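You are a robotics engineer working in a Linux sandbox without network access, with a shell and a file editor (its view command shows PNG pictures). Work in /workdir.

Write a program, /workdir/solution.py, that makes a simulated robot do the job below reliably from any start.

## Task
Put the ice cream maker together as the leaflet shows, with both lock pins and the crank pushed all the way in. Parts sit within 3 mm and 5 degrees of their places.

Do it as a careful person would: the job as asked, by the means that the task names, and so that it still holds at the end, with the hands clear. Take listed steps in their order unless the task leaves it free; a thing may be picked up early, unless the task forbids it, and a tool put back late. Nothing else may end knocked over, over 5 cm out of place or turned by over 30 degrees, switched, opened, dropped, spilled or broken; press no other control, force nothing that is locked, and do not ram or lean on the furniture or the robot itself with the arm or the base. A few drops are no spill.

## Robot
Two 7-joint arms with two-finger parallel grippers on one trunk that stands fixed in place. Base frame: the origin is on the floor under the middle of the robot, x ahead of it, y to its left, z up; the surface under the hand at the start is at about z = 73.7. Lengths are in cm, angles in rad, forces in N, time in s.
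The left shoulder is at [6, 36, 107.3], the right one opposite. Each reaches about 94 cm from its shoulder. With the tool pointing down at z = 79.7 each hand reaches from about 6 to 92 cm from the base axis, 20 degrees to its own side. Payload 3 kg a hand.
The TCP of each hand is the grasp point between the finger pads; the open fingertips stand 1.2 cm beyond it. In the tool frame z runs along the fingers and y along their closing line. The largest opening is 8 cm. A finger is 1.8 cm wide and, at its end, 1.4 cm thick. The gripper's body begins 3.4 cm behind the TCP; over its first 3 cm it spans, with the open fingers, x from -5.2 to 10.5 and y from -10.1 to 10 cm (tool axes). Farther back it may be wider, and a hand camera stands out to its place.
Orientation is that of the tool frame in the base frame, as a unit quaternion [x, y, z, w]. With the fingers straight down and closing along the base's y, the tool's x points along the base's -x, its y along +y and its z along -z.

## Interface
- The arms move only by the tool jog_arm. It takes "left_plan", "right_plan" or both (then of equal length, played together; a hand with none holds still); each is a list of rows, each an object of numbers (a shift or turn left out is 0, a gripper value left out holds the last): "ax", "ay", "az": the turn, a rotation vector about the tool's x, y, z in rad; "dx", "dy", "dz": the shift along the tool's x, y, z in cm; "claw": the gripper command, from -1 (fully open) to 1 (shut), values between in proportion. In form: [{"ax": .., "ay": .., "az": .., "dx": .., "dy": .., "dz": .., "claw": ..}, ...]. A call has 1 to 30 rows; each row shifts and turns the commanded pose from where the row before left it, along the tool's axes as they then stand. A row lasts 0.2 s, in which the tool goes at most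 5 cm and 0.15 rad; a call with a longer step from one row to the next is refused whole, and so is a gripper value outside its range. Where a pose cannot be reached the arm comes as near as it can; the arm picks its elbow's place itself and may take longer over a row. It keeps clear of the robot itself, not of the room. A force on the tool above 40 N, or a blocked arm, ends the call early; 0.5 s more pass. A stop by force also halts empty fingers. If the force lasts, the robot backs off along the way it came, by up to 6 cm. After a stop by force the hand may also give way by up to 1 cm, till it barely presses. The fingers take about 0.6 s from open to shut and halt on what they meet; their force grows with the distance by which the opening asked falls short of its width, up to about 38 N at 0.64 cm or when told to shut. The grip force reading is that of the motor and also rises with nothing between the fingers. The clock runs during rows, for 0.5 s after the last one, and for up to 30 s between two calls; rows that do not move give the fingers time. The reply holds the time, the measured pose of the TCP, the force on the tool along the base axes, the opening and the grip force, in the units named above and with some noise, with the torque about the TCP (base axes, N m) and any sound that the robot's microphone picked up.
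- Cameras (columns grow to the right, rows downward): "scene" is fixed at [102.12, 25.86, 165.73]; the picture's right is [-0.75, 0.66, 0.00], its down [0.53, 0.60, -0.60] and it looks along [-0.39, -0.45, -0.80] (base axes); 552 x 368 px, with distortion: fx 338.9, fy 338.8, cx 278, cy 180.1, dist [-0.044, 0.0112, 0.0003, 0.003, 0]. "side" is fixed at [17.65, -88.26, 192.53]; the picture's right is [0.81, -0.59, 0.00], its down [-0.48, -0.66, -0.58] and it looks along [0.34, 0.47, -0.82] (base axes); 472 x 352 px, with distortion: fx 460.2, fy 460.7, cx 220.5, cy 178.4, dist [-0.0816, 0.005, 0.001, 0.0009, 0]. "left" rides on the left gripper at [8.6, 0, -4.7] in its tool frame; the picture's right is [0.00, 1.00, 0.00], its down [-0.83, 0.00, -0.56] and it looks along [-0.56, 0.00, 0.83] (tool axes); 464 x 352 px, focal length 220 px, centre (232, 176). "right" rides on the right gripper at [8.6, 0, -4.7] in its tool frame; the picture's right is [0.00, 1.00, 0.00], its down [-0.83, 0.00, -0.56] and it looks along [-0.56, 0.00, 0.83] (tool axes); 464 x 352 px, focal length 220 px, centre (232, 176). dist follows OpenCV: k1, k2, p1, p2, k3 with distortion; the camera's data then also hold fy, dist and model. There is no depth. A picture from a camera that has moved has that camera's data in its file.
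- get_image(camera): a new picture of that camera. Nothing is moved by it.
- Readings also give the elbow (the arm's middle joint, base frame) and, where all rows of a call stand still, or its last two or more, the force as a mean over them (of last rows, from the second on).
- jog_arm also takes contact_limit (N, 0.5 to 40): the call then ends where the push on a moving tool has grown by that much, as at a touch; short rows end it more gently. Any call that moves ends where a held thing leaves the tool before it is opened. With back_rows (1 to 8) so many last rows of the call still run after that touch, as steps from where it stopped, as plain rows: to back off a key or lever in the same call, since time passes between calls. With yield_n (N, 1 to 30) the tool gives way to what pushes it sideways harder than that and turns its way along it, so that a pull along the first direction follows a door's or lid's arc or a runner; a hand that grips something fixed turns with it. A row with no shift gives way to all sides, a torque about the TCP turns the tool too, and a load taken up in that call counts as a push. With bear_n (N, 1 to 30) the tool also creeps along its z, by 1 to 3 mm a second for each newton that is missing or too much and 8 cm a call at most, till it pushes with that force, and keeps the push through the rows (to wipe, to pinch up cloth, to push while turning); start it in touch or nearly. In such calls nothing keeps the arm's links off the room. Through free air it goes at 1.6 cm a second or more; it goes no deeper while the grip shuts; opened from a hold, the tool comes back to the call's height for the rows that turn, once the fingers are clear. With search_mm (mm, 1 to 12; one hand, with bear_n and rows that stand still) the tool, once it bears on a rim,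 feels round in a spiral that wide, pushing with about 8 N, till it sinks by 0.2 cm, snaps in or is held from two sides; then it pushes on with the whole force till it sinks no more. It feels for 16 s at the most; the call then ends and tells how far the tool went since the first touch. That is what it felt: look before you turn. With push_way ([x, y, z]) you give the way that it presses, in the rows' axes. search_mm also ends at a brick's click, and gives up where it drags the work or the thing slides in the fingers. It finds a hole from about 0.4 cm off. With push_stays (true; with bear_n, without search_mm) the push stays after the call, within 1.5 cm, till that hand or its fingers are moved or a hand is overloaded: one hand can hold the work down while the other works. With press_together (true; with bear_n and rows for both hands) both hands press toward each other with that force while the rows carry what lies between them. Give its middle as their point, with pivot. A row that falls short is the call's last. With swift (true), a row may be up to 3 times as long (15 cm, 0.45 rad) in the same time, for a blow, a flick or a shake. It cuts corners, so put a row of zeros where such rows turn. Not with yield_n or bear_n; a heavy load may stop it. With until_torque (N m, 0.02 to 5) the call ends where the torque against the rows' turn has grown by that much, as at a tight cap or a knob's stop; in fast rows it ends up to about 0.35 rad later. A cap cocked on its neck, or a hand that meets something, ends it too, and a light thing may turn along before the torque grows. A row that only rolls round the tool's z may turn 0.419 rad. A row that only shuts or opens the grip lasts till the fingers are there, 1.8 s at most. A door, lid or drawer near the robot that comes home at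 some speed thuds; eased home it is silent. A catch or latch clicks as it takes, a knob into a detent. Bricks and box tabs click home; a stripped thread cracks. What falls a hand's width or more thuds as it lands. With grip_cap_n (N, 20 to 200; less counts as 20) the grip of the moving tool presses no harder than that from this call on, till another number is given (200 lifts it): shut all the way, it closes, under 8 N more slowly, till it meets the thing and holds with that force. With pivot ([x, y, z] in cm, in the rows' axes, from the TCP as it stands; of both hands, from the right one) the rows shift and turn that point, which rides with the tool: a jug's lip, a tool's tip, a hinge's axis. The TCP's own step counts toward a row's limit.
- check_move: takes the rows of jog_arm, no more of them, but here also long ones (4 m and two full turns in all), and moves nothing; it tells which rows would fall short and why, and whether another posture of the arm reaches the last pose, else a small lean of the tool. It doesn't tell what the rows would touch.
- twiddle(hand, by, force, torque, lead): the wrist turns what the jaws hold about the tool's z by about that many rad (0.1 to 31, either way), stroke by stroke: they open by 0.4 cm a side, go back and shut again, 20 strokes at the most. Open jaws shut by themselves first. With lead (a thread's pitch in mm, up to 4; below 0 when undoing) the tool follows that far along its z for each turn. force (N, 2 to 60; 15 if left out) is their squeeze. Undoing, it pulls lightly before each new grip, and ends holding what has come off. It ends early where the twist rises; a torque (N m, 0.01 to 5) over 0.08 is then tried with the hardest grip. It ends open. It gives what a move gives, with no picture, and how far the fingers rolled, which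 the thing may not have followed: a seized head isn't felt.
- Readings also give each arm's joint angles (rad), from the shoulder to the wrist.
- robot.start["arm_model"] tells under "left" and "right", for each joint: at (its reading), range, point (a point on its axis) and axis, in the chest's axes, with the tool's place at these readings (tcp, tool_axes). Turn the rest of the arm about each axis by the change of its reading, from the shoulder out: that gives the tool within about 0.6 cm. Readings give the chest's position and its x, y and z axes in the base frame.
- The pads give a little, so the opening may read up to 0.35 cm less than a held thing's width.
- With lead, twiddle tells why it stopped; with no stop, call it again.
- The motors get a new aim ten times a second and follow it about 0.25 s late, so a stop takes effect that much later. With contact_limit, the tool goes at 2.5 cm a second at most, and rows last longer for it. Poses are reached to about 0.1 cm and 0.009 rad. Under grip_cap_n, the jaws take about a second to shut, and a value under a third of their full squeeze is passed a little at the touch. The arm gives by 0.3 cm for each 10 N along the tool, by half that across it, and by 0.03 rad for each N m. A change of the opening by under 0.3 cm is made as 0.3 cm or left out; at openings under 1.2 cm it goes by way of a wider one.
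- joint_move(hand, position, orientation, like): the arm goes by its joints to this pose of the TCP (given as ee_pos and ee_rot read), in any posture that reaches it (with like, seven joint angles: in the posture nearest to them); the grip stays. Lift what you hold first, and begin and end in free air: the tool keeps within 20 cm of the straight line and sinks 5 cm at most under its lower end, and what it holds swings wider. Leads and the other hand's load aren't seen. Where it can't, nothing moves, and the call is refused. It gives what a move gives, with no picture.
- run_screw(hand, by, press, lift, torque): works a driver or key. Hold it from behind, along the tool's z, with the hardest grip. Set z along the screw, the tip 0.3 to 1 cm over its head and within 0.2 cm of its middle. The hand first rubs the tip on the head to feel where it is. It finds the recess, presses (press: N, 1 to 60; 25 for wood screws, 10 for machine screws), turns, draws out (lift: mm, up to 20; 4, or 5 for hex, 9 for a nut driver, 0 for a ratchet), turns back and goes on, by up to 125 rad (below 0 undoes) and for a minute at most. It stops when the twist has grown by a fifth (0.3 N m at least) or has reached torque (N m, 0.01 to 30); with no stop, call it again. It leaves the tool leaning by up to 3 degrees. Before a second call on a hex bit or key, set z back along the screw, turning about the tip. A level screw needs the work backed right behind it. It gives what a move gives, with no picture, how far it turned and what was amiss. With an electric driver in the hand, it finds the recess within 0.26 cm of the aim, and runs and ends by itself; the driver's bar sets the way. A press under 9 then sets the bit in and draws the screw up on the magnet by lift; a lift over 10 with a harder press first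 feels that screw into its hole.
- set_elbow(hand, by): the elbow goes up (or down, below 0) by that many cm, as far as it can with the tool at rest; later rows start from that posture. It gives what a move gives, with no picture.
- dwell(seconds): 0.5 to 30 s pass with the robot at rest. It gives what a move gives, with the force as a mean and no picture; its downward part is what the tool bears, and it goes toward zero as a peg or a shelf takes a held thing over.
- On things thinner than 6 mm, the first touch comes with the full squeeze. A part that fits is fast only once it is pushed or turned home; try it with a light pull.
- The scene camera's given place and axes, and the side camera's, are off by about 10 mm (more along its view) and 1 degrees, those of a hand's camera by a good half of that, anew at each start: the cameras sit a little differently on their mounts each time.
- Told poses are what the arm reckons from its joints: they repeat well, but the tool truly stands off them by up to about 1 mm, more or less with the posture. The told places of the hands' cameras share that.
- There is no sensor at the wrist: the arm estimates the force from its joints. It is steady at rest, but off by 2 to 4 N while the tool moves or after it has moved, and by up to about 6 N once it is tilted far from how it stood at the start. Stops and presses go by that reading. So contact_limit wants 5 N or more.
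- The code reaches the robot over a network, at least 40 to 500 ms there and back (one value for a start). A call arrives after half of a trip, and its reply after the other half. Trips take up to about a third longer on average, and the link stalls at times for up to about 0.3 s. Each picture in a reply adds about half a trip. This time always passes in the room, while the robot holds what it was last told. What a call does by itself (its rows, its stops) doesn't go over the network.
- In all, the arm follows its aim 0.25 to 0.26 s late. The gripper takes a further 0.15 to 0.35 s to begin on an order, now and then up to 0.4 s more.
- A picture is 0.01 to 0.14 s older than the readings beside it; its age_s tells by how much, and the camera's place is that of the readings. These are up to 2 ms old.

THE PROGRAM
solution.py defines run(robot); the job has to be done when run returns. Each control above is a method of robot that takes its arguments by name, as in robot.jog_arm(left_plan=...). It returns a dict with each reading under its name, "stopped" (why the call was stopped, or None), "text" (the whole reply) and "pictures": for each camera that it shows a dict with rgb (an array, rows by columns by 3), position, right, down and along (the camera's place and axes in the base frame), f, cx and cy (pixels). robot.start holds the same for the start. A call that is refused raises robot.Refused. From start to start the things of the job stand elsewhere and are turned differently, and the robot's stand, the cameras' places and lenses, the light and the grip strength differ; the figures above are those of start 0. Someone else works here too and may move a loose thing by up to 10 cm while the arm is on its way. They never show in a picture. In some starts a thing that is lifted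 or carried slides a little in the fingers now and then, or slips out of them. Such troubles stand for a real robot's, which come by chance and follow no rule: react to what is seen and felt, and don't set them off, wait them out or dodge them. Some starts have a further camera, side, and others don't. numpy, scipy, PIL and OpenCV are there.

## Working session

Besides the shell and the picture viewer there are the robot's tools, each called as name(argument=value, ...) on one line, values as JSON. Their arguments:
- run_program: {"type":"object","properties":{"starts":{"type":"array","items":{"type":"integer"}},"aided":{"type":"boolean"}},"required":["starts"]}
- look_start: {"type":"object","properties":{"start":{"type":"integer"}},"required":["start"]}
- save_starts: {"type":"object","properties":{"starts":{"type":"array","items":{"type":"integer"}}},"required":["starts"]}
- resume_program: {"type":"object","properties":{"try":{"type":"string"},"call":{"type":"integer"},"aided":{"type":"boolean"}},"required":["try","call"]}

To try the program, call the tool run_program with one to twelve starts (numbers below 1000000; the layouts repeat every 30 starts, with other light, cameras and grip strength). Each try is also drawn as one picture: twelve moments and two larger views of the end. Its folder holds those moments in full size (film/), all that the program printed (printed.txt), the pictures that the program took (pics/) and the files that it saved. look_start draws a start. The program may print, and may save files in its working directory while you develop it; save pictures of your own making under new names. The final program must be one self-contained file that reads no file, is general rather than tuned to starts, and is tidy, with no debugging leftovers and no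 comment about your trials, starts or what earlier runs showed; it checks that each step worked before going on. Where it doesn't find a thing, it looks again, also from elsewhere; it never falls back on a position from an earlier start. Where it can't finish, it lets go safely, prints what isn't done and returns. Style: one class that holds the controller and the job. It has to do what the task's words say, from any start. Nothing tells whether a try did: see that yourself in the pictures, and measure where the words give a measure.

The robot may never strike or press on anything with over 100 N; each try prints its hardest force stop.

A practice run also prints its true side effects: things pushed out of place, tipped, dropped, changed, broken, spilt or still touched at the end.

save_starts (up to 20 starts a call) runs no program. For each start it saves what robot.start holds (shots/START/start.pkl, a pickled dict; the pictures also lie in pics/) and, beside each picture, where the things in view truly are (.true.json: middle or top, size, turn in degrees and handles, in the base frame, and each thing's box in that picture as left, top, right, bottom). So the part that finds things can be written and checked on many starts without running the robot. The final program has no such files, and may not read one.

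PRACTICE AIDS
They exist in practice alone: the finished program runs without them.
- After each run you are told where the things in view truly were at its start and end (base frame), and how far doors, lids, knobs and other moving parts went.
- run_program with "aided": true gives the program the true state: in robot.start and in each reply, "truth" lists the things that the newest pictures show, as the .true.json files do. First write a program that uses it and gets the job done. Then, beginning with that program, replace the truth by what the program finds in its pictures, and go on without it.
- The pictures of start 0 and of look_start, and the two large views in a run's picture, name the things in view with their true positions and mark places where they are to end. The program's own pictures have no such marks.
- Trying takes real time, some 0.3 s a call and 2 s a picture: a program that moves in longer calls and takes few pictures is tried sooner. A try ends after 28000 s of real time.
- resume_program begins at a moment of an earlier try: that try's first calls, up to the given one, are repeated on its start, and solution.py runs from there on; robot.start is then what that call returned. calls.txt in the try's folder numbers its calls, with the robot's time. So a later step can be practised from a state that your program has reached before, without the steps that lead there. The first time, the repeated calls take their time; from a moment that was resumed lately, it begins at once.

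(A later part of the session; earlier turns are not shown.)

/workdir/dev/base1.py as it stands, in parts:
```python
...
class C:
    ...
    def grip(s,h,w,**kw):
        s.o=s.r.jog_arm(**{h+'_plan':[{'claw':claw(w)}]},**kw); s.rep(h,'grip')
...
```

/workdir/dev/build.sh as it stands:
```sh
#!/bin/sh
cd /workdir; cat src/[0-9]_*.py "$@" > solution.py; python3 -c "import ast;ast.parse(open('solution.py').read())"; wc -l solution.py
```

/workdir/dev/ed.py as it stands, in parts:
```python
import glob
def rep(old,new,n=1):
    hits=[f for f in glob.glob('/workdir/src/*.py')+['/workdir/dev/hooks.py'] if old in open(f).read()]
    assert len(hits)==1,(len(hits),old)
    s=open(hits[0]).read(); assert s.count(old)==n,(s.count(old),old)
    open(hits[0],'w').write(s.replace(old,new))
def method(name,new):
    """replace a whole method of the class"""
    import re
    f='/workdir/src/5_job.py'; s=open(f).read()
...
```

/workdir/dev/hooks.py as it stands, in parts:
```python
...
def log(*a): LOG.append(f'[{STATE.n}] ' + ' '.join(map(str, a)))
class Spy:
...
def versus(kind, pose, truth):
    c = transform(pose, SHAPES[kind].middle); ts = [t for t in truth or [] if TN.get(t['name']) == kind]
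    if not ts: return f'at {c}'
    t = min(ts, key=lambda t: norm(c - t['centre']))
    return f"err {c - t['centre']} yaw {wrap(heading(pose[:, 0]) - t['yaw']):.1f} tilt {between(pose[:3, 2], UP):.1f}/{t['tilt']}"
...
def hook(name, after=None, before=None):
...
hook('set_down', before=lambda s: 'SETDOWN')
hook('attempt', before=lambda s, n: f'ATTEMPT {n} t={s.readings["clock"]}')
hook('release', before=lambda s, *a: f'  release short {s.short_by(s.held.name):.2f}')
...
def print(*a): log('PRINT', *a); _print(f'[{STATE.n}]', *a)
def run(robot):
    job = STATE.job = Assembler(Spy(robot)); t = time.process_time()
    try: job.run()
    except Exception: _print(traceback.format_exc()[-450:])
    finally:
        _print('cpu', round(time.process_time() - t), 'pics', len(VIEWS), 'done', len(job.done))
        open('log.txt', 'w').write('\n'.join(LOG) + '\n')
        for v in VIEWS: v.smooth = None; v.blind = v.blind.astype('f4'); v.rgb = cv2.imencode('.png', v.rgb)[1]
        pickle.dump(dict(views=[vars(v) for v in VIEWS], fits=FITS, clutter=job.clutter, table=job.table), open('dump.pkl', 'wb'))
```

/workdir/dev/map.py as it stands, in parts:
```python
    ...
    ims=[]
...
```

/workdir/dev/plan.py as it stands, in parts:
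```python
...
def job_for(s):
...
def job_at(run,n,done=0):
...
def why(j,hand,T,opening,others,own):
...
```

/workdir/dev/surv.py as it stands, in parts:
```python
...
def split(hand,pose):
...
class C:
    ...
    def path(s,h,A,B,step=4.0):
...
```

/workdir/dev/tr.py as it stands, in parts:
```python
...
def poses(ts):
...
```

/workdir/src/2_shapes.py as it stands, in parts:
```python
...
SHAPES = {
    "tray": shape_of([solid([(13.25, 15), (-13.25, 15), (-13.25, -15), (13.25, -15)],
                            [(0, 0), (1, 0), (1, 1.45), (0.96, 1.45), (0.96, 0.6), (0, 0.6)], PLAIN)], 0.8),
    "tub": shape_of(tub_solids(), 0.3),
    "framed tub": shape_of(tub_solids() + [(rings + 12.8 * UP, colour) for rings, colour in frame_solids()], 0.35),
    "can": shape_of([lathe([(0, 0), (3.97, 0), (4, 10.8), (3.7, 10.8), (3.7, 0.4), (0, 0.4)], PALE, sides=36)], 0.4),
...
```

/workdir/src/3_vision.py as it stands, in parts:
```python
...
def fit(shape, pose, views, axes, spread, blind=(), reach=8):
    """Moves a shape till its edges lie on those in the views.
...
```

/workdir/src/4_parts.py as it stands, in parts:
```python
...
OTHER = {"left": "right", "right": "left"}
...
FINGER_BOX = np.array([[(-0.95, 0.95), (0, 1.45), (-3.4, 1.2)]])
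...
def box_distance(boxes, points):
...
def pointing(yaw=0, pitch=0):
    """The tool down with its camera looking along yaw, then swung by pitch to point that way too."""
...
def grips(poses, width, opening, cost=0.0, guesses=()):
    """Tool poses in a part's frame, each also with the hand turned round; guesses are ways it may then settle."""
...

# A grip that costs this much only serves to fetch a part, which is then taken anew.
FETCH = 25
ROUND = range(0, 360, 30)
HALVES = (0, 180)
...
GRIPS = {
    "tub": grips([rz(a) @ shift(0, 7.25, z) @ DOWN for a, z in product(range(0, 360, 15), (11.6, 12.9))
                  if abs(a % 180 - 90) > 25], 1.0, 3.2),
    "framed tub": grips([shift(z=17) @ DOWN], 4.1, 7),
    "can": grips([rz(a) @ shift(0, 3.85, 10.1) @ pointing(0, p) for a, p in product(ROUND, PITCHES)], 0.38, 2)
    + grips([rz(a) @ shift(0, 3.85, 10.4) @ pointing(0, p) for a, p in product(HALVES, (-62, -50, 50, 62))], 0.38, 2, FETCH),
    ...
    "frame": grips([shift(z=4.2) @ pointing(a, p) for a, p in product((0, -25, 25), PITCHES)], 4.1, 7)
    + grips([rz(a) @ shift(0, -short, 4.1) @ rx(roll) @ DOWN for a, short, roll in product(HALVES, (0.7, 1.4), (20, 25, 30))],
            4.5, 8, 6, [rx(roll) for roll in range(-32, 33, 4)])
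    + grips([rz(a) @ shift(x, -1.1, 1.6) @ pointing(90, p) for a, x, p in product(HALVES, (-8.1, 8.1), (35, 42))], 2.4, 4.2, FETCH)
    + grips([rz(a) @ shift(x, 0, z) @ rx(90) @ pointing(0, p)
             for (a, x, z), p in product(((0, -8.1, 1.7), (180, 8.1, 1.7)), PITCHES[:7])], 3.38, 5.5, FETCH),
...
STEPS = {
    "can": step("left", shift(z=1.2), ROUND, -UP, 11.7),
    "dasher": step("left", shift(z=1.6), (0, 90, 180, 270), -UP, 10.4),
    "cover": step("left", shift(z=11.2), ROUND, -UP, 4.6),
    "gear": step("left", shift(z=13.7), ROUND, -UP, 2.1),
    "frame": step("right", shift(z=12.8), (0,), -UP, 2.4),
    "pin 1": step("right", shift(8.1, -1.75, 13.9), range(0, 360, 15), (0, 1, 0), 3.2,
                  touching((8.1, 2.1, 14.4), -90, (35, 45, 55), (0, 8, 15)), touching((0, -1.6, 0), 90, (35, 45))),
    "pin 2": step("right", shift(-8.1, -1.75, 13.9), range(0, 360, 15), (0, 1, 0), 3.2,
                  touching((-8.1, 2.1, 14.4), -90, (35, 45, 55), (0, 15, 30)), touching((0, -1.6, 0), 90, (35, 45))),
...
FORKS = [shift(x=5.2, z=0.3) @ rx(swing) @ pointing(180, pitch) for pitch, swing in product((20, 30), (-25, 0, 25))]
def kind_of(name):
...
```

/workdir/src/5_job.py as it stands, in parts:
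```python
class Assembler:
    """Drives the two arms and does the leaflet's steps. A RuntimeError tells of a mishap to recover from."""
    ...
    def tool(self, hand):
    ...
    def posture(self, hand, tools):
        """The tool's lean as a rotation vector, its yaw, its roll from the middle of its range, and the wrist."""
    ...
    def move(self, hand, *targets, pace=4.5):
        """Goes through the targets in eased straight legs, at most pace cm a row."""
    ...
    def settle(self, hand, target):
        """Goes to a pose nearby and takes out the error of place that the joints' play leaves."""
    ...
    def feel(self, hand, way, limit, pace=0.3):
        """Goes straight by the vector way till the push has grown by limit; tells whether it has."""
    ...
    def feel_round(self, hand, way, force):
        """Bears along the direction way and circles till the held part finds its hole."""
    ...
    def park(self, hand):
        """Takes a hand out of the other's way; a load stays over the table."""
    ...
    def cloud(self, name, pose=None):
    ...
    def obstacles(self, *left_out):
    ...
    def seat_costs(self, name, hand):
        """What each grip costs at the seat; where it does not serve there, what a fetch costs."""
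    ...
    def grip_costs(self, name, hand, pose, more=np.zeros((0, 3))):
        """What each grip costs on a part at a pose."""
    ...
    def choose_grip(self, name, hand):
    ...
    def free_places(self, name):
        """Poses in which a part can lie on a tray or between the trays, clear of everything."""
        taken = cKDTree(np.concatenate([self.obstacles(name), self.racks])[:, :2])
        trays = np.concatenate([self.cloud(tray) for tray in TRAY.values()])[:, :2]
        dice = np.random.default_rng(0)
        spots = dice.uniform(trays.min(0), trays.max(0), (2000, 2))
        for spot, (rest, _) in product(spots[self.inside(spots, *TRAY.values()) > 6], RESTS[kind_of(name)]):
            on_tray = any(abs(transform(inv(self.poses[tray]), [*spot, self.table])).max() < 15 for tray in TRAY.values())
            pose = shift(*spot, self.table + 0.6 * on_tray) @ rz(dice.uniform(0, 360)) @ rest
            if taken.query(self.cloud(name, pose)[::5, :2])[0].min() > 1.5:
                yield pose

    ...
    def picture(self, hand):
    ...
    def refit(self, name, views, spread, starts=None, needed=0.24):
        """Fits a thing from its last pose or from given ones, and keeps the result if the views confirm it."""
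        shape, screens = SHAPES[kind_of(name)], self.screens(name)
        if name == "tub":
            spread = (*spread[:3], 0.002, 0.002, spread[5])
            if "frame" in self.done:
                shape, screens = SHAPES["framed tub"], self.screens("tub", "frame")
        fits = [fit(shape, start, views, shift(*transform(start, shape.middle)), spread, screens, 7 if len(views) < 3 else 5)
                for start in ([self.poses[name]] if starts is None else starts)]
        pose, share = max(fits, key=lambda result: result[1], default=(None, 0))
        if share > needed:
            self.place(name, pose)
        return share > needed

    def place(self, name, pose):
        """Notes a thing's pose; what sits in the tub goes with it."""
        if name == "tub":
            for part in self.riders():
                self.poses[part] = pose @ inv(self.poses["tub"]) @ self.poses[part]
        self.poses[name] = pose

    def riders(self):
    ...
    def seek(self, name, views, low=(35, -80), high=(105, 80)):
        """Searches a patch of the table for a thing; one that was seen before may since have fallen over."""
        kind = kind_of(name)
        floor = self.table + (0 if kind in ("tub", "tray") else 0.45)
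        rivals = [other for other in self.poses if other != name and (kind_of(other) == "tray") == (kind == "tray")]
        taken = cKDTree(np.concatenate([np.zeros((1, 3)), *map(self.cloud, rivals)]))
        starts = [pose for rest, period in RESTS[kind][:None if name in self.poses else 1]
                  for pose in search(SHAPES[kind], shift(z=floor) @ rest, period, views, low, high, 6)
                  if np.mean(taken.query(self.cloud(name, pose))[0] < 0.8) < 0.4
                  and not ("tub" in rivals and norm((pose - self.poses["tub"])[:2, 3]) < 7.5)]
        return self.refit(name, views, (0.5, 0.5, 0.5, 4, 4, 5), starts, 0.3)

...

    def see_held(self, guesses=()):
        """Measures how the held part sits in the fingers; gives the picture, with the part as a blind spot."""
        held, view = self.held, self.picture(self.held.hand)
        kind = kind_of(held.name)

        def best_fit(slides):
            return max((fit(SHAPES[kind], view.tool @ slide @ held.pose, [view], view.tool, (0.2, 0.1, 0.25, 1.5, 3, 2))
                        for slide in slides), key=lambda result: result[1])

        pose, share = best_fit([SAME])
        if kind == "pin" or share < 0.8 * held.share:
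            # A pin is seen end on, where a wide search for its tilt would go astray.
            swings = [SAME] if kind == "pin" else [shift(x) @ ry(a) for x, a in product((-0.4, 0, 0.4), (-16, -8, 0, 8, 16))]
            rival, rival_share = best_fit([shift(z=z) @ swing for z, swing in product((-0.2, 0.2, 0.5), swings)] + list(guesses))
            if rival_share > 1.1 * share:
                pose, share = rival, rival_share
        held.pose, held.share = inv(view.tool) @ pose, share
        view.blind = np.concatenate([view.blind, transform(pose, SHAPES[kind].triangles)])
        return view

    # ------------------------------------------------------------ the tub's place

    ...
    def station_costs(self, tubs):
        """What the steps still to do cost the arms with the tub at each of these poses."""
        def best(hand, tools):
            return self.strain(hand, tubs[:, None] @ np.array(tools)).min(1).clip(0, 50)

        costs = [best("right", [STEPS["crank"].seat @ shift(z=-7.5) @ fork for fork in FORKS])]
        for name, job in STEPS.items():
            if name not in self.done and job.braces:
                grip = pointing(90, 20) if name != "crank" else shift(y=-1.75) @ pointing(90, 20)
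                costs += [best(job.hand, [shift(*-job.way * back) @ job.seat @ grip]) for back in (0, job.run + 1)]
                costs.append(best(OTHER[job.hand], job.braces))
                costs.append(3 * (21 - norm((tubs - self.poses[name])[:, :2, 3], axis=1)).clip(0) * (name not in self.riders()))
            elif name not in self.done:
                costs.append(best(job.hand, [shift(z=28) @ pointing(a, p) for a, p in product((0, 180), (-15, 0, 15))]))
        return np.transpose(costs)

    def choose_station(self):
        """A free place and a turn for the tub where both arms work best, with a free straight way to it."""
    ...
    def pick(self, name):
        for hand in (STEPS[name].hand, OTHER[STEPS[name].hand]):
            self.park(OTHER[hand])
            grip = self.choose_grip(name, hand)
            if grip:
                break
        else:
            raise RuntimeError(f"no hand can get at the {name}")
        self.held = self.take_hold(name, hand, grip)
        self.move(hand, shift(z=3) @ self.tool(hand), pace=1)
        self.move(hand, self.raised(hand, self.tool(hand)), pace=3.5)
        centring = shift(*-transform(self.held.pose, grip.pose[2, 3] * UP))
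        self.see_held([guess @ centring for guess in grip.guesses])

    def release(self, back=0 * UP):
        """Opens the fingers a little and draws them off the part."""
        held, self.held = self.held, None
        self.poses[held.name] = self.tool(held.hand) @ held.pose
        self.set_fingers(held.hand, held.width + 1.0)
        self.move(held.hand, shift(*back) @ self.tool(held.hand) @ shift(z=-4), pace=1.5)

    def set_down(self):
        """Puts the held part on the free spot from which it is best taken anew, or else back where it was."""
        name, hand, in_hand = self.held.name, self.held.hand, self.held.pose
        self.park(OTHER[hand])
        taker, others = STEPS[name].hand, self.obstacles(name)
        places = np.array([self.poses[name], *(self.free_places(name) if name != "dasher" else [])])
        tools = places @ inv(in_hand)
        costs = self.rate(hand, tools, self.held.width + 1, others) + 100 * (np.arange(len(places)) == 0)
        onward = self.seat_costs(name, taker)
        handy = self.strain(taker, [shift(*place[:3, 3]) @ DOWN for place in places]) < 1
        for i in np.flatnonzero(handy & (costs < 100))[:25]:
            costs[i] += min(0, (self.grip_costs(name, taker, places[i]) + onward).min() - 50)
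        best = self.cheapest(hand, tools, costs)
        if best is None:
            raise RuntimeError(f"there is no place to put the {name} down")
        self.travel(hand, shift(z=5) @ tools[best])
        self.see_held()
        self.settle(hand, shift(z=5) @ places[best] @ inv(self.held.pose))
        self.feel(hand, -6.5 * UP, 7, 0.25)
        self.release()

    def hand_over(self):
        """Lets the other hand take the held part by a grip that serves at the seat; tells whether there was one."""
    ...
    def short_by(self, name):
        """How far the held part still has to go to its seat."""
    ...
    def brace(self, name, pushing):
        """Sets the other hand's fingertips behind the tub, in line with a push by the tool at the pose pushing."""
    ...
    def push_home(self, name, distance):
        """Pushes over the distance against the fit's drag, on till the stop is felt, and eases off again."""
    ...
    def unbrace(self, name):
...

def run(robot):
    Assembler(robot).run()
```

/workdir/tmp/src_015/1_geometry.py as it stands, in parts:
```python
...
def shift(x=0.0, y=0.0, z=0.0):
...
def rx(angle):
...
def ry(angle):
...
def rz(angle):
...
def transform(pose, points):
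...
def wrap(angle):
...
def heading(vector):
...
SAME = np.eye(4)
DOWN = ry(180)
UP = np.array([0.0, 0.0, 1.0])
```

```bash
cd /workdir/dev; export OMP_NUM_THREADS=1; cat > /tmp/t.py <<'E'
import sys; sys.path.insert(0,'/workdir/dev')
from plan import *
j20=job_at('016_start200',250,4)
j17=job_for(17); j17.place('tub',j17.choose_station())
for j,rs,shs in ((j20,(32,35),((1.4,8),)),(j17,(-22,-28),((0.5,6.4),))):
    P=j.poses['frame']; print(P[:3,3],heading(P[:,0]),j.table)
    oth,own=j.obstacles('frame'),j.cloud('frame')
    for sp,r,(sh,op) in product((-30,-20,-10,0,10,20,30),rs,shs):
        T=P@shift(0,-sh*np.sign(r),4.1)@rx(r)@DOWN@rz(sp)
        T=min((T,T@rz(180)),key=lambda T:abs(j.posture('right',T)[2]))
        near=transform(inv(T),own); near[:,1]=abs(near[:,1])-op/2
        print(sp,r,sh,why(j,'right',T,op,oth,own),'ownfing',box_distance(FINGER_BOX,near).round(2))
E
python3 /tmp/t.py
```

```text
[ 93.54 -16.23  74.54] -80.99045439697815 74.07411779833163
-30 32 1.4 strain 11.4 roll 71 stretch 71.7 boxes [1.8 2.9 3.9 5.1 8.1] fing 3.23 fore 15 low 2.0 ownfing 0.69
-30 35 1.4 strain 10.2 roll 70 stretch 71.3 boxes [1.4 3.  4.  5.2 7.5] fing 3.22 fore 14 low 1.5 ownfing 0.72
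-20 32 1.4 strain 11.3 roll 61 stretch 71.7 boxes [1.5 2.9 3.9 5.1 8.5] fing 2.64 fore 15 low 1.9 ownfing 0.59
-20 35 1.4 strain 10.1 roll 60 stretch 71.3 boxes [1.4 3.  4.  5.2 7.9] fing 2.54 fore 14 low 1.3 ownfing 0.64
-10 32 1.4 strain 11.2 roll 51 stretch 71.7 boxes [0.  2.9 3.9 5.1 8.8] fing 1.60 fore 15 low 2.0 ownfing 0.54
-10 35 1.4 strain 10.1 roll 50 stretch 71.3 boxes [0.  3.  4.  5.2 8.2] fing 1.49 fore 14 low 1.4 ownfing 0.57
0 32 1.4 strain 11.2 roll 41 stretch 71.7 boxes [0.  2.9 3.9 5.1 8.9] fing 0.94 fore 15 low 1.9 ownfing 0.52
0 35 1.4 strain 10.1 roll 40 stretch 71.3 boxes [0.  3.  4.  5.2 8.4] fing 0.63 fore 14 low 1.4 ownfing 0.56
10 32 1.4 strain 11.2 roll 31 stretch 71.7 boxes [0.  2.9 4.  5.1 8.9] fing 1.01 fore 15 low 1.9 ownfing 0.55
10 35 1.4 strain 10.1 roll 30 stretch 71.3 boxes [0.  3.  4.1 5.2 8.3] fing 0.68 fore 14 low 1.3 ownfing 0.59
20 32 1.4 strain 11.2 roll 21 stretch 71.7 boxes [0.2 2.9 4.  5.1 8.5] fing 0.97 fore 15 low 2.0 ownfing 0.59
20 35 1.4 strain 10.0 roll 20 stretch 71.3 boxes [0.  3.  3.7 5.2 7.8] fing 0.68 fore 14 low 1.5 ownfing 0.63
30 32 1.4 strain 11.2 roll 11 stretch 71.7 boxes [1.  2.9 3.  5.1 8.2] fing 1.74 fore 15 low 2.3 ownfing 0.65
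30 35 1.4 strain 10.0 roll 10 stretch 71.3 boxes [0.5 3.  2.6 5.2 7.6] fing 1.62 fore 14 low 1.8 ownfing 0.68
[ 89.6 -21.1  75.1] 91.0 74.5
-30 -22 0.5 strain 5.2 roll 66 stretch 69.7 boxes [1.6 2.5 5.6 4.7 9.2] fing 1.07 fore 19 low 4.1 ownfing 0.52
-30 -28 0.5 strain 3.5 roll 66 stretch 68.5 boxes [0.9 2.5 5.6 4.7 9.2] fing 1.12 fore 17 low 3.0 ownfing 0.53
-20 -22 0.5 strain 5.2 roll 56 stretch 69.7 boxes [1.6 2.5 5.1 4.7 9.2] fing 0.89 fore 19 low 4.0 ownfing 0.48
-20 -28 0.5 strain 3.4 roll 56 stretch 68.5 boxes [0.9 2.5 5.1 4.7 9.2] fing 0.93 fore 17 low 2.8 ownfing 0.49
-10 -22 0.5 strain 5.2 roll 46 stretch 69.7 boxes [1.6 2.5 5.  4.7 9.2] fing 0.78 fore 19 low 3.9 ownfing 0.45
-10 -28 0.5 strain 3.4 roll 46 stretch 68.5 boxes [0.9 2.5 4.9 4.7 9.2] fing 0.83 fore 17 low 2.8 ownfing 0.47
0 -22 0.5 strain 5.1 roll 36 stretch 69.7 boxes [1.6 2.5 5.  4.7 9.2] fing 0.85 fore 19 low 4.0 ownfing 0.44
0 -28 0.5 strain 3.4 roll 36 stretch 68.5 boxes [1.6 2.5 4.9 4.7 9.2] fing 0.90 fore 17 low 2.9 ownfing 0.46
10 -22 0.5 strain 5.1 roll 26 stretch 69.7 boxes [1.6 2.5 5.  4.7 9.2] fing 0.82 fore 19 low 3.9 ownfing 0.46
10 -28 0.5 strain 3.4 roll 26 stretch 68.5 boxes [1.6 2.5 4.9 4.7 9.2] fing 0.86 fore 17 low 2.8 ownfing 0.48
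20 -22 0.5 strain 5.1 roll 16 stretch 69.7 boxes [1.6 2.5 5.  4.7 9.2] fing 0.81 fore 19 low 4.0 ownfing 0.47
20 -28 0.5 strain 3.3 roll 16 stretch 68.5 boxes [1.6 2.5 4.6 4.7 9.1] fing 0.86 fore 17 low 2.8 ownfing 0.49
30 -22 0.5 strain 5.1 roll 6 stretch 69.7 boxes [1.6 2.5 4.6 4.7 9.2] fing 0.99 fore 19 low 4.1 ownfing 0.54
30 -28 0.5 strain 3.3 roll 6 stretch 68.5 boxes [1.6 2.5 4.  4.7 9.1] fing 1.04 fore 17 low 3.0 ownfing 0.54
```

```bash
cd /workdir; tail -2 runs/016_start200/log.txt | cut -c1-100; tail -3 runs/016_start200/calls.txt | cut -c1-150; sed -n 236,242p runs/016_start200/calls.txt | cut -c1-150
cd dev; cat > /tmp/e.py <<'E'
import sys; sys.path.insert(0,'/workdir/dev')
from ed import *
rep('''        if name == "tub":
            for part in self.riders():''','''        if name == "tub":
            pose = shift(*transform(pose, 12 * UP) - 12 * UP) @ rz(heading(pose[:, 0]))
            for part in self.riders():''')
rep('''"""Notes a thing's pose; what sits in the tub goes with it."""''','''"""Notes a thing's pose; the tub stands level, and what sits in it goes with it."""''')
rep('shift(8.1, -1.75, 13.9)','shift(8.07, -1.75, 14.0)')
rep('shift(-8.1, -1.75, 13.9)','shift(-8.07, -1.75, 14.0)')
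rep('''        held = self.held
        seats, tools, costs''','''        held = self.held
        self.park(OTHER[held.hand])
        seats, tools, costs''')
rep('''    + grips([rz(a) @ shift(0, -short, 4.1) @ rx(roll) @ DOWN for a, short, roll in product(HALVES, (0.7, 1.4), (20, 25, 30))],
            4.5, 8, 6, [rx(roll) for roll in range(-32, 33, 4)])
    + grips([rz(a) @ shift(x, -1.1, 1.6) @ pointing(90, p) for a, x, p in product(HALVES, (-8.1, 8.1), (35, 42))], 2.4, 4.2, FETCH)
''','''    + reaching_grips(0.5, (22, 28), 6.6) + reaching_grips(1.4, (28, 32, 34), 8)
''')
rep('''

# A grip that costs this much''','''

def reaching_grips(short, leans, opening):
    """Grips on the dome of a frame that stands far off and broadside; it tips into them as the fingers shut."""
    return grips([rz(side) @ shift(0, -short, 4.1) @ rx(lean) @ pointing(spin)
                  for side, lean, spin in product(HALVES, leans, (0, -22, 22))], 4.4, opening, 6,
                 [shift(z=4.1) @ rx(tip) @ shift(z=-4.1) for tip in range(-32, 33, 4)])


# A grip that costs this much''')
rep('''        centring = shift(*-transform(self.held.pose, grip.pose[2, 3] * UP))
        self.see_held([guess @ centring for guess in grip.guesses])''','''        centred = shift(*-transform(self.held.pose, grip.pose[2, 3] * UP)) @ self.held.pose
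        self.see_held([centred @ guess for guess in grip.guesses])''')
method('see_held','''
    def see_held(self, guesses=()):
        """Measures how the held part sits in the fingers; gives the picture, with the part as a blind spot."""
        held, view = self.held, self.picture(self.held.hand)
        kind = kind_of(held.name)

        def best_fit(starts):
            return max((fit(SHAPES[kind], view.tool @ start, [view], view.tool, (0.2, 0.1, 0.25, 1.5, 3, 2))
                        for start in starts), key=lambda result: result[1])

        pose, share = best_fit([held.pose, *guesses])
        if kind == "pin" or share < 0.8 * held.share:
            # A pin is seen end on, where a wide search for its tilt would go astray.
            swings = [SAME] if kind == "pin" else [shift(x) @ ry(a) for x, a in product((-0.4, 0, 0.4), (-16, -8, 0, 8, 16))]
            rival, rival_share = best_fit([shift(z=z) @ swing @ held.pose for z, swing in product((-0.2, 0.2, 0.5), swings)])
            if rival_share > 1.1 * share:
                pose, share = rival, rival_share
        held.pose, held.share = inv(view.tool) @ pose, share
        view.blind = np.concatenate([view.blind, transform(pose, SHAPES[kind].triangles)])
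        return view
''')
rep('''        return self.refit(name, views, (0.5, 0.5, 0.5, 4, 4, 5), starts, 0.3)''','''        if name in STEPS and name in self.poses:
            starts += [self.poses["tub"] @ STEPS[name].seat @ rz(a) for a in range(0, 90 if name == "dasher" else 1, 15)]
        return self.refit(name, views, (0.5, 0.5, 0.5, 4, 4, 5), starts, 0.3)''')
rep('''one that was seen before may since have fallen over."""''','''one that was seen before may have fallen over or into its seat."""''')
rep('''        costs = [best("right", [STEPS["crank"].seat @ shift(z=-7.5) @ fork for fork in FORKS])]
''','''        # The right hand works before the label, which must therefore not face the left arm.
        facing = wrap(heading(tubs[:, :2, 1].T) - heading((tubs[:, :3, 3] - self.shoulders["left"]).T))
        costs = [((58 - abs(facing)).clip(0) / 6) ** 2,
                 best("right", [STEPS["crank"].seat @ shift(z=-7.5) @ fork for fork in FORKS])]
''')
rep('[0].min() > 1.5:','[0].min() > 3:')
rep('''        self.feel(hand, -6.5 * UP, 7, 0.25)
        self.release()
''','''        self.feel(hand, -6.5 * UP, 7, 0.25)
        self.release()
        self.poses[name] = places[best]
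''')
# hooks: snapshots and truth for the framed tub
rep("""    c = transform(pose, SHAPES[kind].middle); ts = [t for t in truth or []""","""    kind = kind.split()[-1]; c = transform(pose, SHAPES[kind].middle); ts = [t for t in truth or []""")
rep("""hook('attempt', before=lambda s, n: f'ATTEMPT {n} t={s.readings["clock"]}')""","""SNAPS = {}
def snap(s): SNAPS[STATE.n] = pickle.dumps({k: v for k, v in vars(s).items() if k not in ('robot', 'readings')} | {'readings': {k: v for k, v in s.readings.items() if k != 'pictures'}})
hook('attempt', before=lambda s, n: snap(s) or f'ATTEMPT {n} t={s.readings["clock"]}')
hook('choose_seat', before=lambda s: snap(s) or '  SEAT')""")
rep("table=job.table)","table=job.table, snaps=SNAPS)")
rep("""def run(robot):
    job = STATE.job = Assembler(Spy(robot)); t = time.process_time()
    try: job.run()""","""def begin(robot): return Assembler(robot)
def work(job): job.run()
def run(robot):
    job = STATE.job = begin(Spy(robot)); t = time.process_time()
    try: work(job)""")
E
python3 /tmp/e.py; export OMP_NUM_THREADS=1; python3 plan.py 17 5 8 1 19 21; cat > /tmp/t.py <<'E'
import sys; sys.path.insert(0,'/workdir/dev')
from plan import *
j=job_at('016_start200',250,4); g=j.choose_grip('frame','right'); print(g.pose, why(j,'right',j.poses['frame']@g.pose,g.opening,j.obstacles('frame'),j.cloud('frame')))
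E
python3 /tmp/t.py
```

```text
[297]    . r recover>move 1 t 584.6 [ 37.89 -41.94 111.82] F [-1. -1. -0.] w 7.99 0.2   
[297] PRINT Stopped: the frame could not be fitted. Not done: frame, pin 1, pin 2, crank
295 582.9 s jog_arm
296 583.8 s jog_arm
297 584.6 s jog_arm
236 452.3 s get_image
237 455.5 s jog_arm
238 455.6 s get_image
239 460.0 s jog_arm
240 464.2 s jog_arm
241 464.3 s get_image
242 467.8 s jog_arm
17 [81.4  8. ]->[67.9  8. ] -40 max 5.2@1 | can:0/0/1 das:0/0/0 cov:10/0/1 gea:10/0/1 fra:28/3/inf pin:10/0/6 pin:10/0/3 cra:20/0/3 12s
5 [70.5 29.1]->[57.  27.6] -70 max 22.8@0 | can:0/0/1 das:0/0/0 cov:0/0/1 gea:0/0/0 fra:32/3/1 pin:10/0/4 pin:25/1/7 cra:10/0/3 13s
8 [76.9 20.2]->[61.9 17.2] -50 max 5.0@6 | can:0/0/1 das:0/0/0 cov:10/0/1 gea:0/0/0 fra:20/3/1 pin:10/0/4 pin:10/0/4 cra:10/0/2 15s
1 [81.3 16.5]->[66.3 10.5] -50 max 3.7@6 | can:0/0/1 das:0/0/0 cov:0/0/1 gea:0/0/0 fra:34/6/2 pin:10/0/6 pin:15/0/4 cra:20/0/3 13s
19 [77.7 14.2]->[61.2 14.2] -40 max 1.4@9 | can:0/0/1 das:0/0/0 cov:0/0/1 gea:0/0/0 fra:20/1/1 pin:10/0/3 pin:10/0/3 cra:10/0/2 14s
21 [78.8 -3.3]->[68.3 -4.8] -30 max 8.6@1 | can:0/0/1 das:10/0/0 cov:30/2/2 gea:40/5/2 fra:10/1/1 pin:10/0/9 pin:10/0/3 cra:10/0/2 10s
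[[ 0.93  0.37  0.    0.  ]
 [ 0.31 -0.77  0.56 -1.4 ]
 [ 0.21 -0.52 -0.83  4.1 ]
 [ 0.    0.    0.    1.  ]] strain 10.5 roll 63 stretch 71.4 boxes [1.7 2.9 3.9 5.1 8. ] fing 2.78 fore 15 low 1.5
```

```bash
cd /workdir/dev; export OMP_NUM_THREADS=1; cat > /tmp/t.py <<'E'
import sys; sys.path.insert(0,'/workdir/dev')
from plan import *
j=job_for(17); g=j.choose_station(); j.poses['tub']=g
for n in list(STEPS)[:4]: j.poses[n]=g@STEPS[n].seat; j.done.append(n)
c=j.grip_costs('frame','right',j.poses['frame']); s=j.seat_costs('frame','right')
for i in np.flatnonzero(c<np.inf):
    gr=GRIPS['frame'][i]; T=g@STEPS['frame'].seat@gr.pose
    print(i,gr.pose[:3,3],c[i].round(1),s[i].round(1),why(j,'right',T,gr.width+.8,j.obstacles('frame'),j.cloud('frame',g@STEPS['frame'].seat)))
j=job_for(5)
for xy in ((57,27.6),(58.5,26),(60,24.5)):
  for yaw in (-70,-60,-50,-40): print(xy,yaw,j.station_costs((shift(*xy,j.table)@rz(yaw))[None])[0].round(0))
E
python3 /tmp/t.py; grep SLIDE ../runs/016_start185/log.txt; python3 map.py 5 2>&1 | tail -2
```

```text
34 [0.  0.  4.2] 11.5 25.0 strain 11.8 roll -145 stretch 70.9 boxes [1.3 2.3 0.2 2.2 6.4] fing 0.80 fore 19 low 13.6
66 [0.  0.5 4.1] 8.2 25.0 strain inf roll 59 stretch 76.1 boxes [1.6 2.5 3.3 4.7 9.2] fing 0.59 fore 21 low 16.2
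67 [0.  0.5 4.1] 5.8 25.0 strain inf roll -121 stretch 76.1 boxes [1.6 2.5 5.  4.7 9.2] fing 0.59 fore 21 low 16.2
69 [0.  0.5 4.1] 5.8 25.0 strain inf roll -143 stretch 76.1 boxes [1.6 2.5 5.  4.7 9.2] fing 0.60 fore 21 low 16.2
70 [0.  0.5 4.1] 7.0 25.0 strain inf roll 81 stretch 76.1 boxes [1.6 2.5 3.6 4.7 9.2] fing 0.61 fore 21 low 16.2
71 [0.  0.5 4.1] 5.8 25.0 strain inf roll -99 stretch 76.1 boxes [1.6 2.5 5.2 4.7 9.2] fing 0.61 fore 21 low 16.2
72 [0.  0.5 4.1] 6.4 25.0 strain inf roll 59 stretch 78.3 boxes [1.6 2.5 3.4 4.7 9.2] fing 0.44 fore 20 low 15.1
73 [0.  0.5 4.1] 4.0 25.0 strain inf roll -121 stretch 78.3 boxes [1.6 2.5 4.9 4.7 9.2] fing 0.44 fore 20 low 15.1
75 [0.  0.5 4.1] 4.0 25.0 strain inf roll -143 stretch 78.3 boxes [1.6 2.5 5.  4.7 9.2] fing 0.43 fore 20 low 15.1
76 [0.  0.5 4.1] 5.3 25.0 strain inf roll 81 stretch 78.3 boxes [1.6 2.5 3.7 4.7 9.2] fing 0.45 fore 20 low 15.1
77 [0.  0.5 4.1] 4.1 25.0 strain inf roll -99 stretch 78.3 boxes [1.6 2.5 5.2 4.7 9.2] fing 0.45 fore 20 low 15.1
(57, 27.6) -70 [23.  0.  0.  0.  0.  0. 10.  1.  1.  1.  0.  7.  2.  1.  0.  1.  1.  1.  0.]
(57, 27.6) -60 [10.  1.  0.  0.  0.  0. 50.  0.  0.  2.  0.  3.  1.  1.  0.  0.  0.  1.  0.]
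(57, 27.6) -50 [ 2.  1.  0.  0.  0.  0. 50.  0.  0.  2.  0.  1.  0.  2.  0.  0.  0.  1.  0.]
(57, 27.6) -40 [ 0.  3.  0.  0.  0.  0. 50.  0.  0.  1.  0.  1.  0.  2.  0.  1.  1.  1.  0.]
(58.5, 26) -70 [21.  0.  0.  0.  0.  0. 10.  1.  1.  1.  5.  6.  1.  1.  0.  1.  0.  1.  0.]
(58.5, 26) -60 [ 8.  1.  0.  0.  0.  0. 50.  0.  0.  2.  5.  3.  1.  1.  0.  0.  0.  1.  0.]
(58.5, 26) -50 [ 1.  1.  0.  0.  0.  0. 50.  0.  0.  1.  5.  1.  0.  2.  0.  0.  0.  1.  0.]
(58.5, 26) -40 [ 0.  4.  0.  0.  0.  0. 50.  0.  0.  1.  5.  1.  0.  1.  0.  1.  1.  1.  0.]
(60, 24.5) -70 [19.  0.  0.  0.  0.  0. 10.  1.  1.  2. 11.  5.  1.  1.  0.  1.  0.  1.  0.]
(60, 24.5) -60 [ 7.  1.  0.  0.  0.  0. 50.  0.  0.  2. 11.  2.  1.  1.  0.  0.  0.  1.  0.]
(60, 24.5) -50 [ 1.  1.  0.  0.  0.  0. 50.  0.  0.  1. 11.  1.  0.  2.  0.  0.  0.  1.  0.]
(60, 24.5) -40 [ 0.  5.  0.  0.  0.  0. 50.  0.  0.  1. 11.  0.  0.  1.  0.  1.  1.  1.  0.]
[30] SLIDE [70.69 29.19] -88 -> [57.19 26.19] -60 [1.  0.  0.  0.  0.  9.1 0.5 0.5 1.6 3.8 2.  0.6 1.4 0.  0.5 0.4 0.6 0. ]
[229] SLIDE [57.86 25.41] -72 -> [57.86 28.41] -50 [1.4 0.5 0.4 1.5 0.  2.4 0.5 1.5 0.  0.5 0.4 0.6 0. ]
                       ~~~~~~~~~~~~~~~~~~~~~~~~~~~~~~~~~~~~~~~~~~~^^^
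IndexError: list index out of range
```

View /workdir/runs/016_start185/film.png

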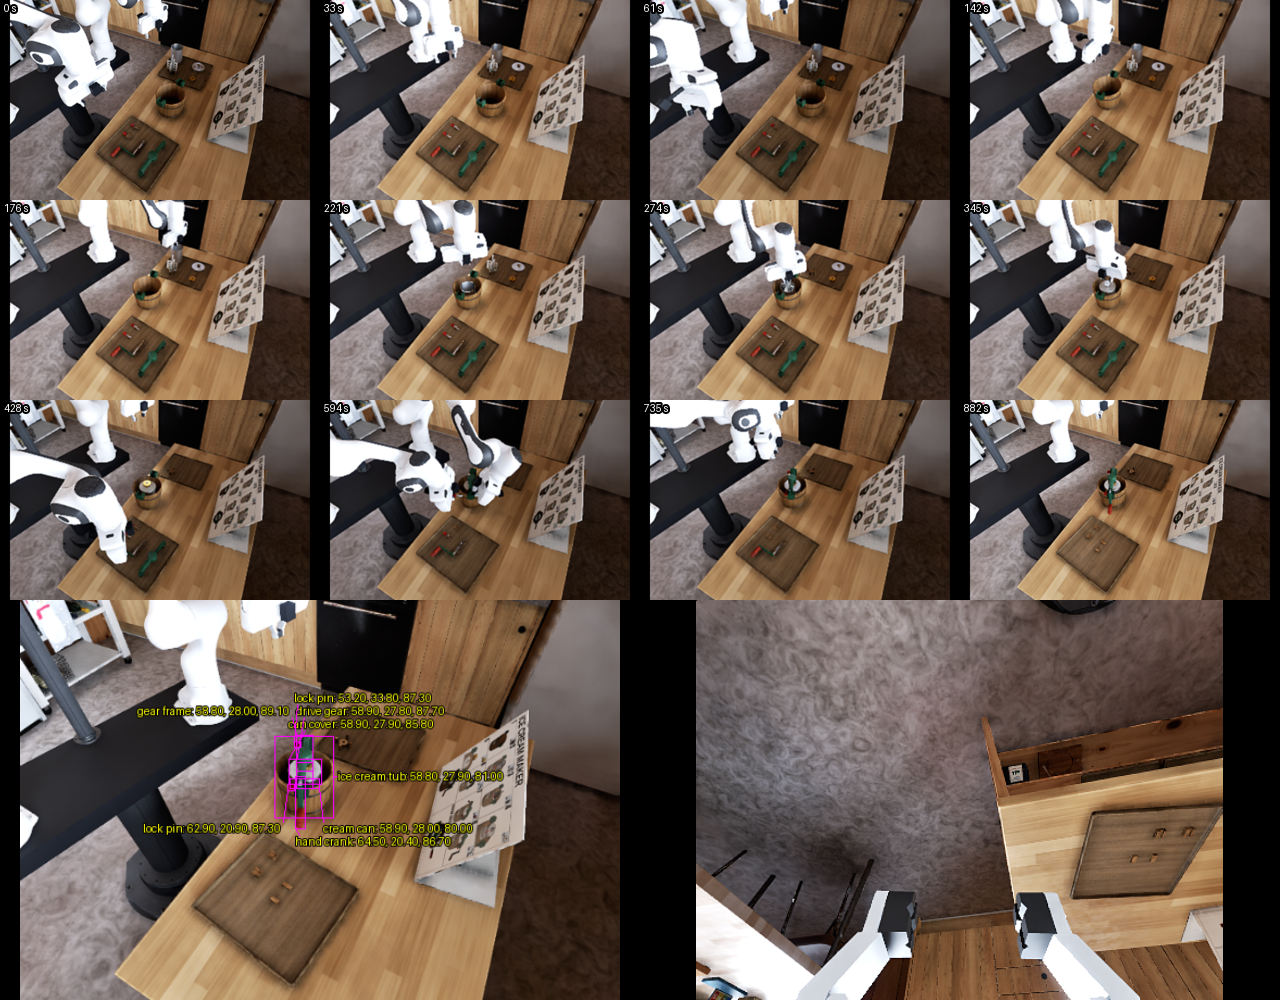

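```bash
cd /workdir/dev; cat > /tmp/e.py <<'E'
import sys; sys.path.insert(0,'/workdir/dev')
from ed import *
method('push_in','''
    def push_in(self, name, seat):
        job, hand = STEPS[name], self.held.hand
        self.brace(name, self.poses["tub"] @ seat @ inv(self.held.pose))
        self.aim(name, seat)
        way, start = self.poses["tub"][:3, :3] @ job.way, self.tool(hand)
        if self.feel(hand, way * 2.2, 11, 0.1):
            self.feel_round(hand, way, 16)
            if self.short_by(name) > job.run - 1.5:
                self.move(hand, shift(*-way) @ start, pace=0.5)
                raise RuntimeError(f"the {name} missed its hole")
        self.push_home(name, max(self.short_by(name), 0.1))
        self.unbrace(name)
        self.release(-way)
''')
E
python3 /tmp/e.py; cat > miss.py <<'E'

_aim = Assembler.aim
OFF = {'pin 1': [(0, 0, 0.5)], 'pin 2': [(0.5, 0, 0)], 'crank': [(0, 0, -0.6)]}
def aim(s, name, seat):
    _aim(s, name, seat)
    if OFF.get(name):
        s.settle(s.held.hand, shift(*s.poses['tub'][:3, :3] @ OFF[name].pop()) @ s.tool(s.held.hand)); log('OFFSET')
Assembler.aim = aim
hook('feel_round', lambda s, r, fs, *a: f'ROUND short {s.short_by(s.held.name):.2f}', lambda s, *a: f'ROUND from {s.short_by(s.held.name):.2f}')
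E
cd ..; sh dev/build.sh dev/hooks.py dev/miss.py
```

```text
1401 solution.py
```

run_program(starts=[200,197,183], aided=true)

```text
start 200: the program ran to its end; ended at 700 s after 346 calls; force stops 0; side effects: icecream frame is still touched; picture: runs/017_start200/film.png
truly, at the start (base frame, cm): ice cream tub middle [83.5, 16.2, 81.8], turned 123.0 degrees; cream can middle [60.6, 46.8, 80.2], turned 68.0 degrees; dasher middle [70.5, 37.4, 81.9], turned -55.0 degrees; can cover middle [71.8, 56.0, 76.0], turned -137.0 degrees; drive gear middle [82.4, 45.7, 75.4], turned -55.0 degrees; gear frame middle [93.5, -16.2, 77.4], turned -81.0 degrees; lock pin middle [71.7, -7.7, 75.6], turned -71.0 degrees; lock pin middle [73.6, -13.4, 75.6], turned -71.0 degrees; hand crank middle [79.8, -16.3, 75.8], turned -71.0 degrees; can tray middle [73.0, 47.0, 75.6], turned -55.0 degrees; gear tray middle [82.7, -12.9, 74.9], turned -71.0 degrees
truly, at the end (base frame, cm): ice cream tub middle [68.5, 11.3, 81.8], turned -57.0 degrees; cream can middle [68.5, 11.4, 80.8], turned 42.0 degrees; dasher middle [68.4, 11.4, 82.9], turned -57.0 degrees; can cover middle [68.4, 11.4, 86.6], turned -133.0 degrees; drive gear middle [68.3, 11.4, 88.5], turned -113.0 degrees; gear frame middle [72.5, -20.5, 98.9], turned -52.0 degrees; lock pin middle [71.7, -7.7, 75.6], turned -71.0 degrees; lock pin middle [73.6, -13.4, 75.6], turned -71.0 degrees; hand crank middle [79.8, -16.3, 75.8], turned -71.0 degrees; gear tray middle [82.7, -12.9, 74.9], turned -71.0 degrees
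[164] gear: the gear is no longer where it was
[239] frame: the frame does not go in
[258] frame: the frame does not go in
[280] frame: the frame does not go in
[302] frame: the frame does not go in
[322] frame: the frame does not go in
[343] frame: the frame does not go in
[345] Stopped: the frame could not be fitted. Not done: frame, pin 1, pin 2, crank
cpu 92 pics 101 done 4

start 197: the program ran to its end; ended at 593 s after 282 calls; force stops 0; side effects: none; picture: runs/017_start197/film.png
truly, at the start (base frame, cm): ice cream tub middle [81.4, 8.0, 81.9], turned 41.0 degrees; cream can middle [64.8, 46.6, 80.3], turned -5.0 degrees; dasher middle [68.0, 32.7, 82.0], turned -72.0 degrees; can cover middle [79.1, 51.2, 76.1], turned 78.0 degrees; drive gear middle [81.8, 37.2, 75.5], turned -72.0 degrees; gear frame middle [89.6, -21.1, 77.8], turned 91.0 degrees; lock pin middle [75.3, -12.9, 75.7], turned -91.0 degrees; lock pin middle [75.2, -18.9, 75.7], turned -91.0 degrees; hand crank middle [80.0, -23.7, 75.9], turned -91.0 degrees; can tray middle [73.1, 41.2, 75.7], turned -72.0 degrees
truly, at the end (base frame, cm): ice cream tub middle [68.4, 8.7, 81.9], turned -38.0 degrees; cream can middle [68.3, 8.7, 80.9], turned -1.0 degrees; dasher middle [68.3, 8.7, 83.0], turned -123.0 degrees; can cover middle [73.4, 8.6, 82.3], turned 82.0 degrees; drive gear middle [81.8, 37.2, 75.5], turned -72.0 degrees; gear frame middle [89.6, -21.1, 77.8], turned 91.0 degrees; lock pin middle [75.3, -12.9, 75.7], turned -91.0 degrees; lock pin middle [75.2, -18.9, 75.7], turned -91.0 degrees; hand crank middle [80.0, -23.7, 75.9], turned -91.0 degrees
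[171] cover: the cover slipped out of the fingers
[195] cover: the fingers did not get the cover
[216] cover: the fingers did not get the cover
[236] cover: the fingers did not get the cover
[258] cover: the fingers did not get the cover
[279] cover: the fingers did not get the cover
[281] Stopped: the cover could not be fitted. Not done: cover, gear, frame, pin 1, pin 2, crank
cpu 92 pics 84 done 2

start 183: the program ran to its end; ended at 990 s after 502 calls; force stops 0; side effects: none; picture: runs/017_start183/film.png
truly, at the start (base frame, cm): ice cream tub middle [79.1, -10.1, 82.1], turned 63.0 degrees; cream can middle [77.7, 28.5, 80.5], turned -97.0 degrees; dasher middle [75.6, 16.2, 82.2], turned -97.0 degrees; can cover middle [88.2, 25.0, 76.4], turned 173.0 degrees; drive gear middle [90.0, 14.4, 75.7], turned -97.0 degrees; gear frame middle [76.6, -48.8, 77.8], turned 94.0 degrees; lock pin middle [64.4, -27.2, 75.9], turned -104.0 degrees; lock pin middle [63.0, -33.0, 75.9], turned -104.0 degrees; hand crank middle [66.5, -38.9, 76.1], turned -104.0 degrees; can tray middle [83.9, 21.7, 76.0], turned -97.0 degrees
truly, at the end (base frame, cm): ice cream tub middle [67.5, -5.5, 82.1], turned -39.0 degrees; cream can middle [67.5, -5.6, 81.1], turned -98.0 degrees; dasher middle [67.5, -5.6, 83.2], turned -106.0 degrees; can cover middle [67.5, -5.7, 87.0], turned 54.0 degrees; drive gear middle [67.5, -5.7, 88.8], turned -146.0 degrees; gear frame middle [67.5, -5.5, 90.2], turned -38.0 degrees; lock pin middle [60.5, -1.3, 88.5], turned -38.0 degrees; lock pin middle [73.3, -11.3, 88.5], turned -38.0 degrees; hand crank middle [75.0, -11.4, 87.9], turned -38.0 degrees
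cpu 119 pics 133 done 8
```

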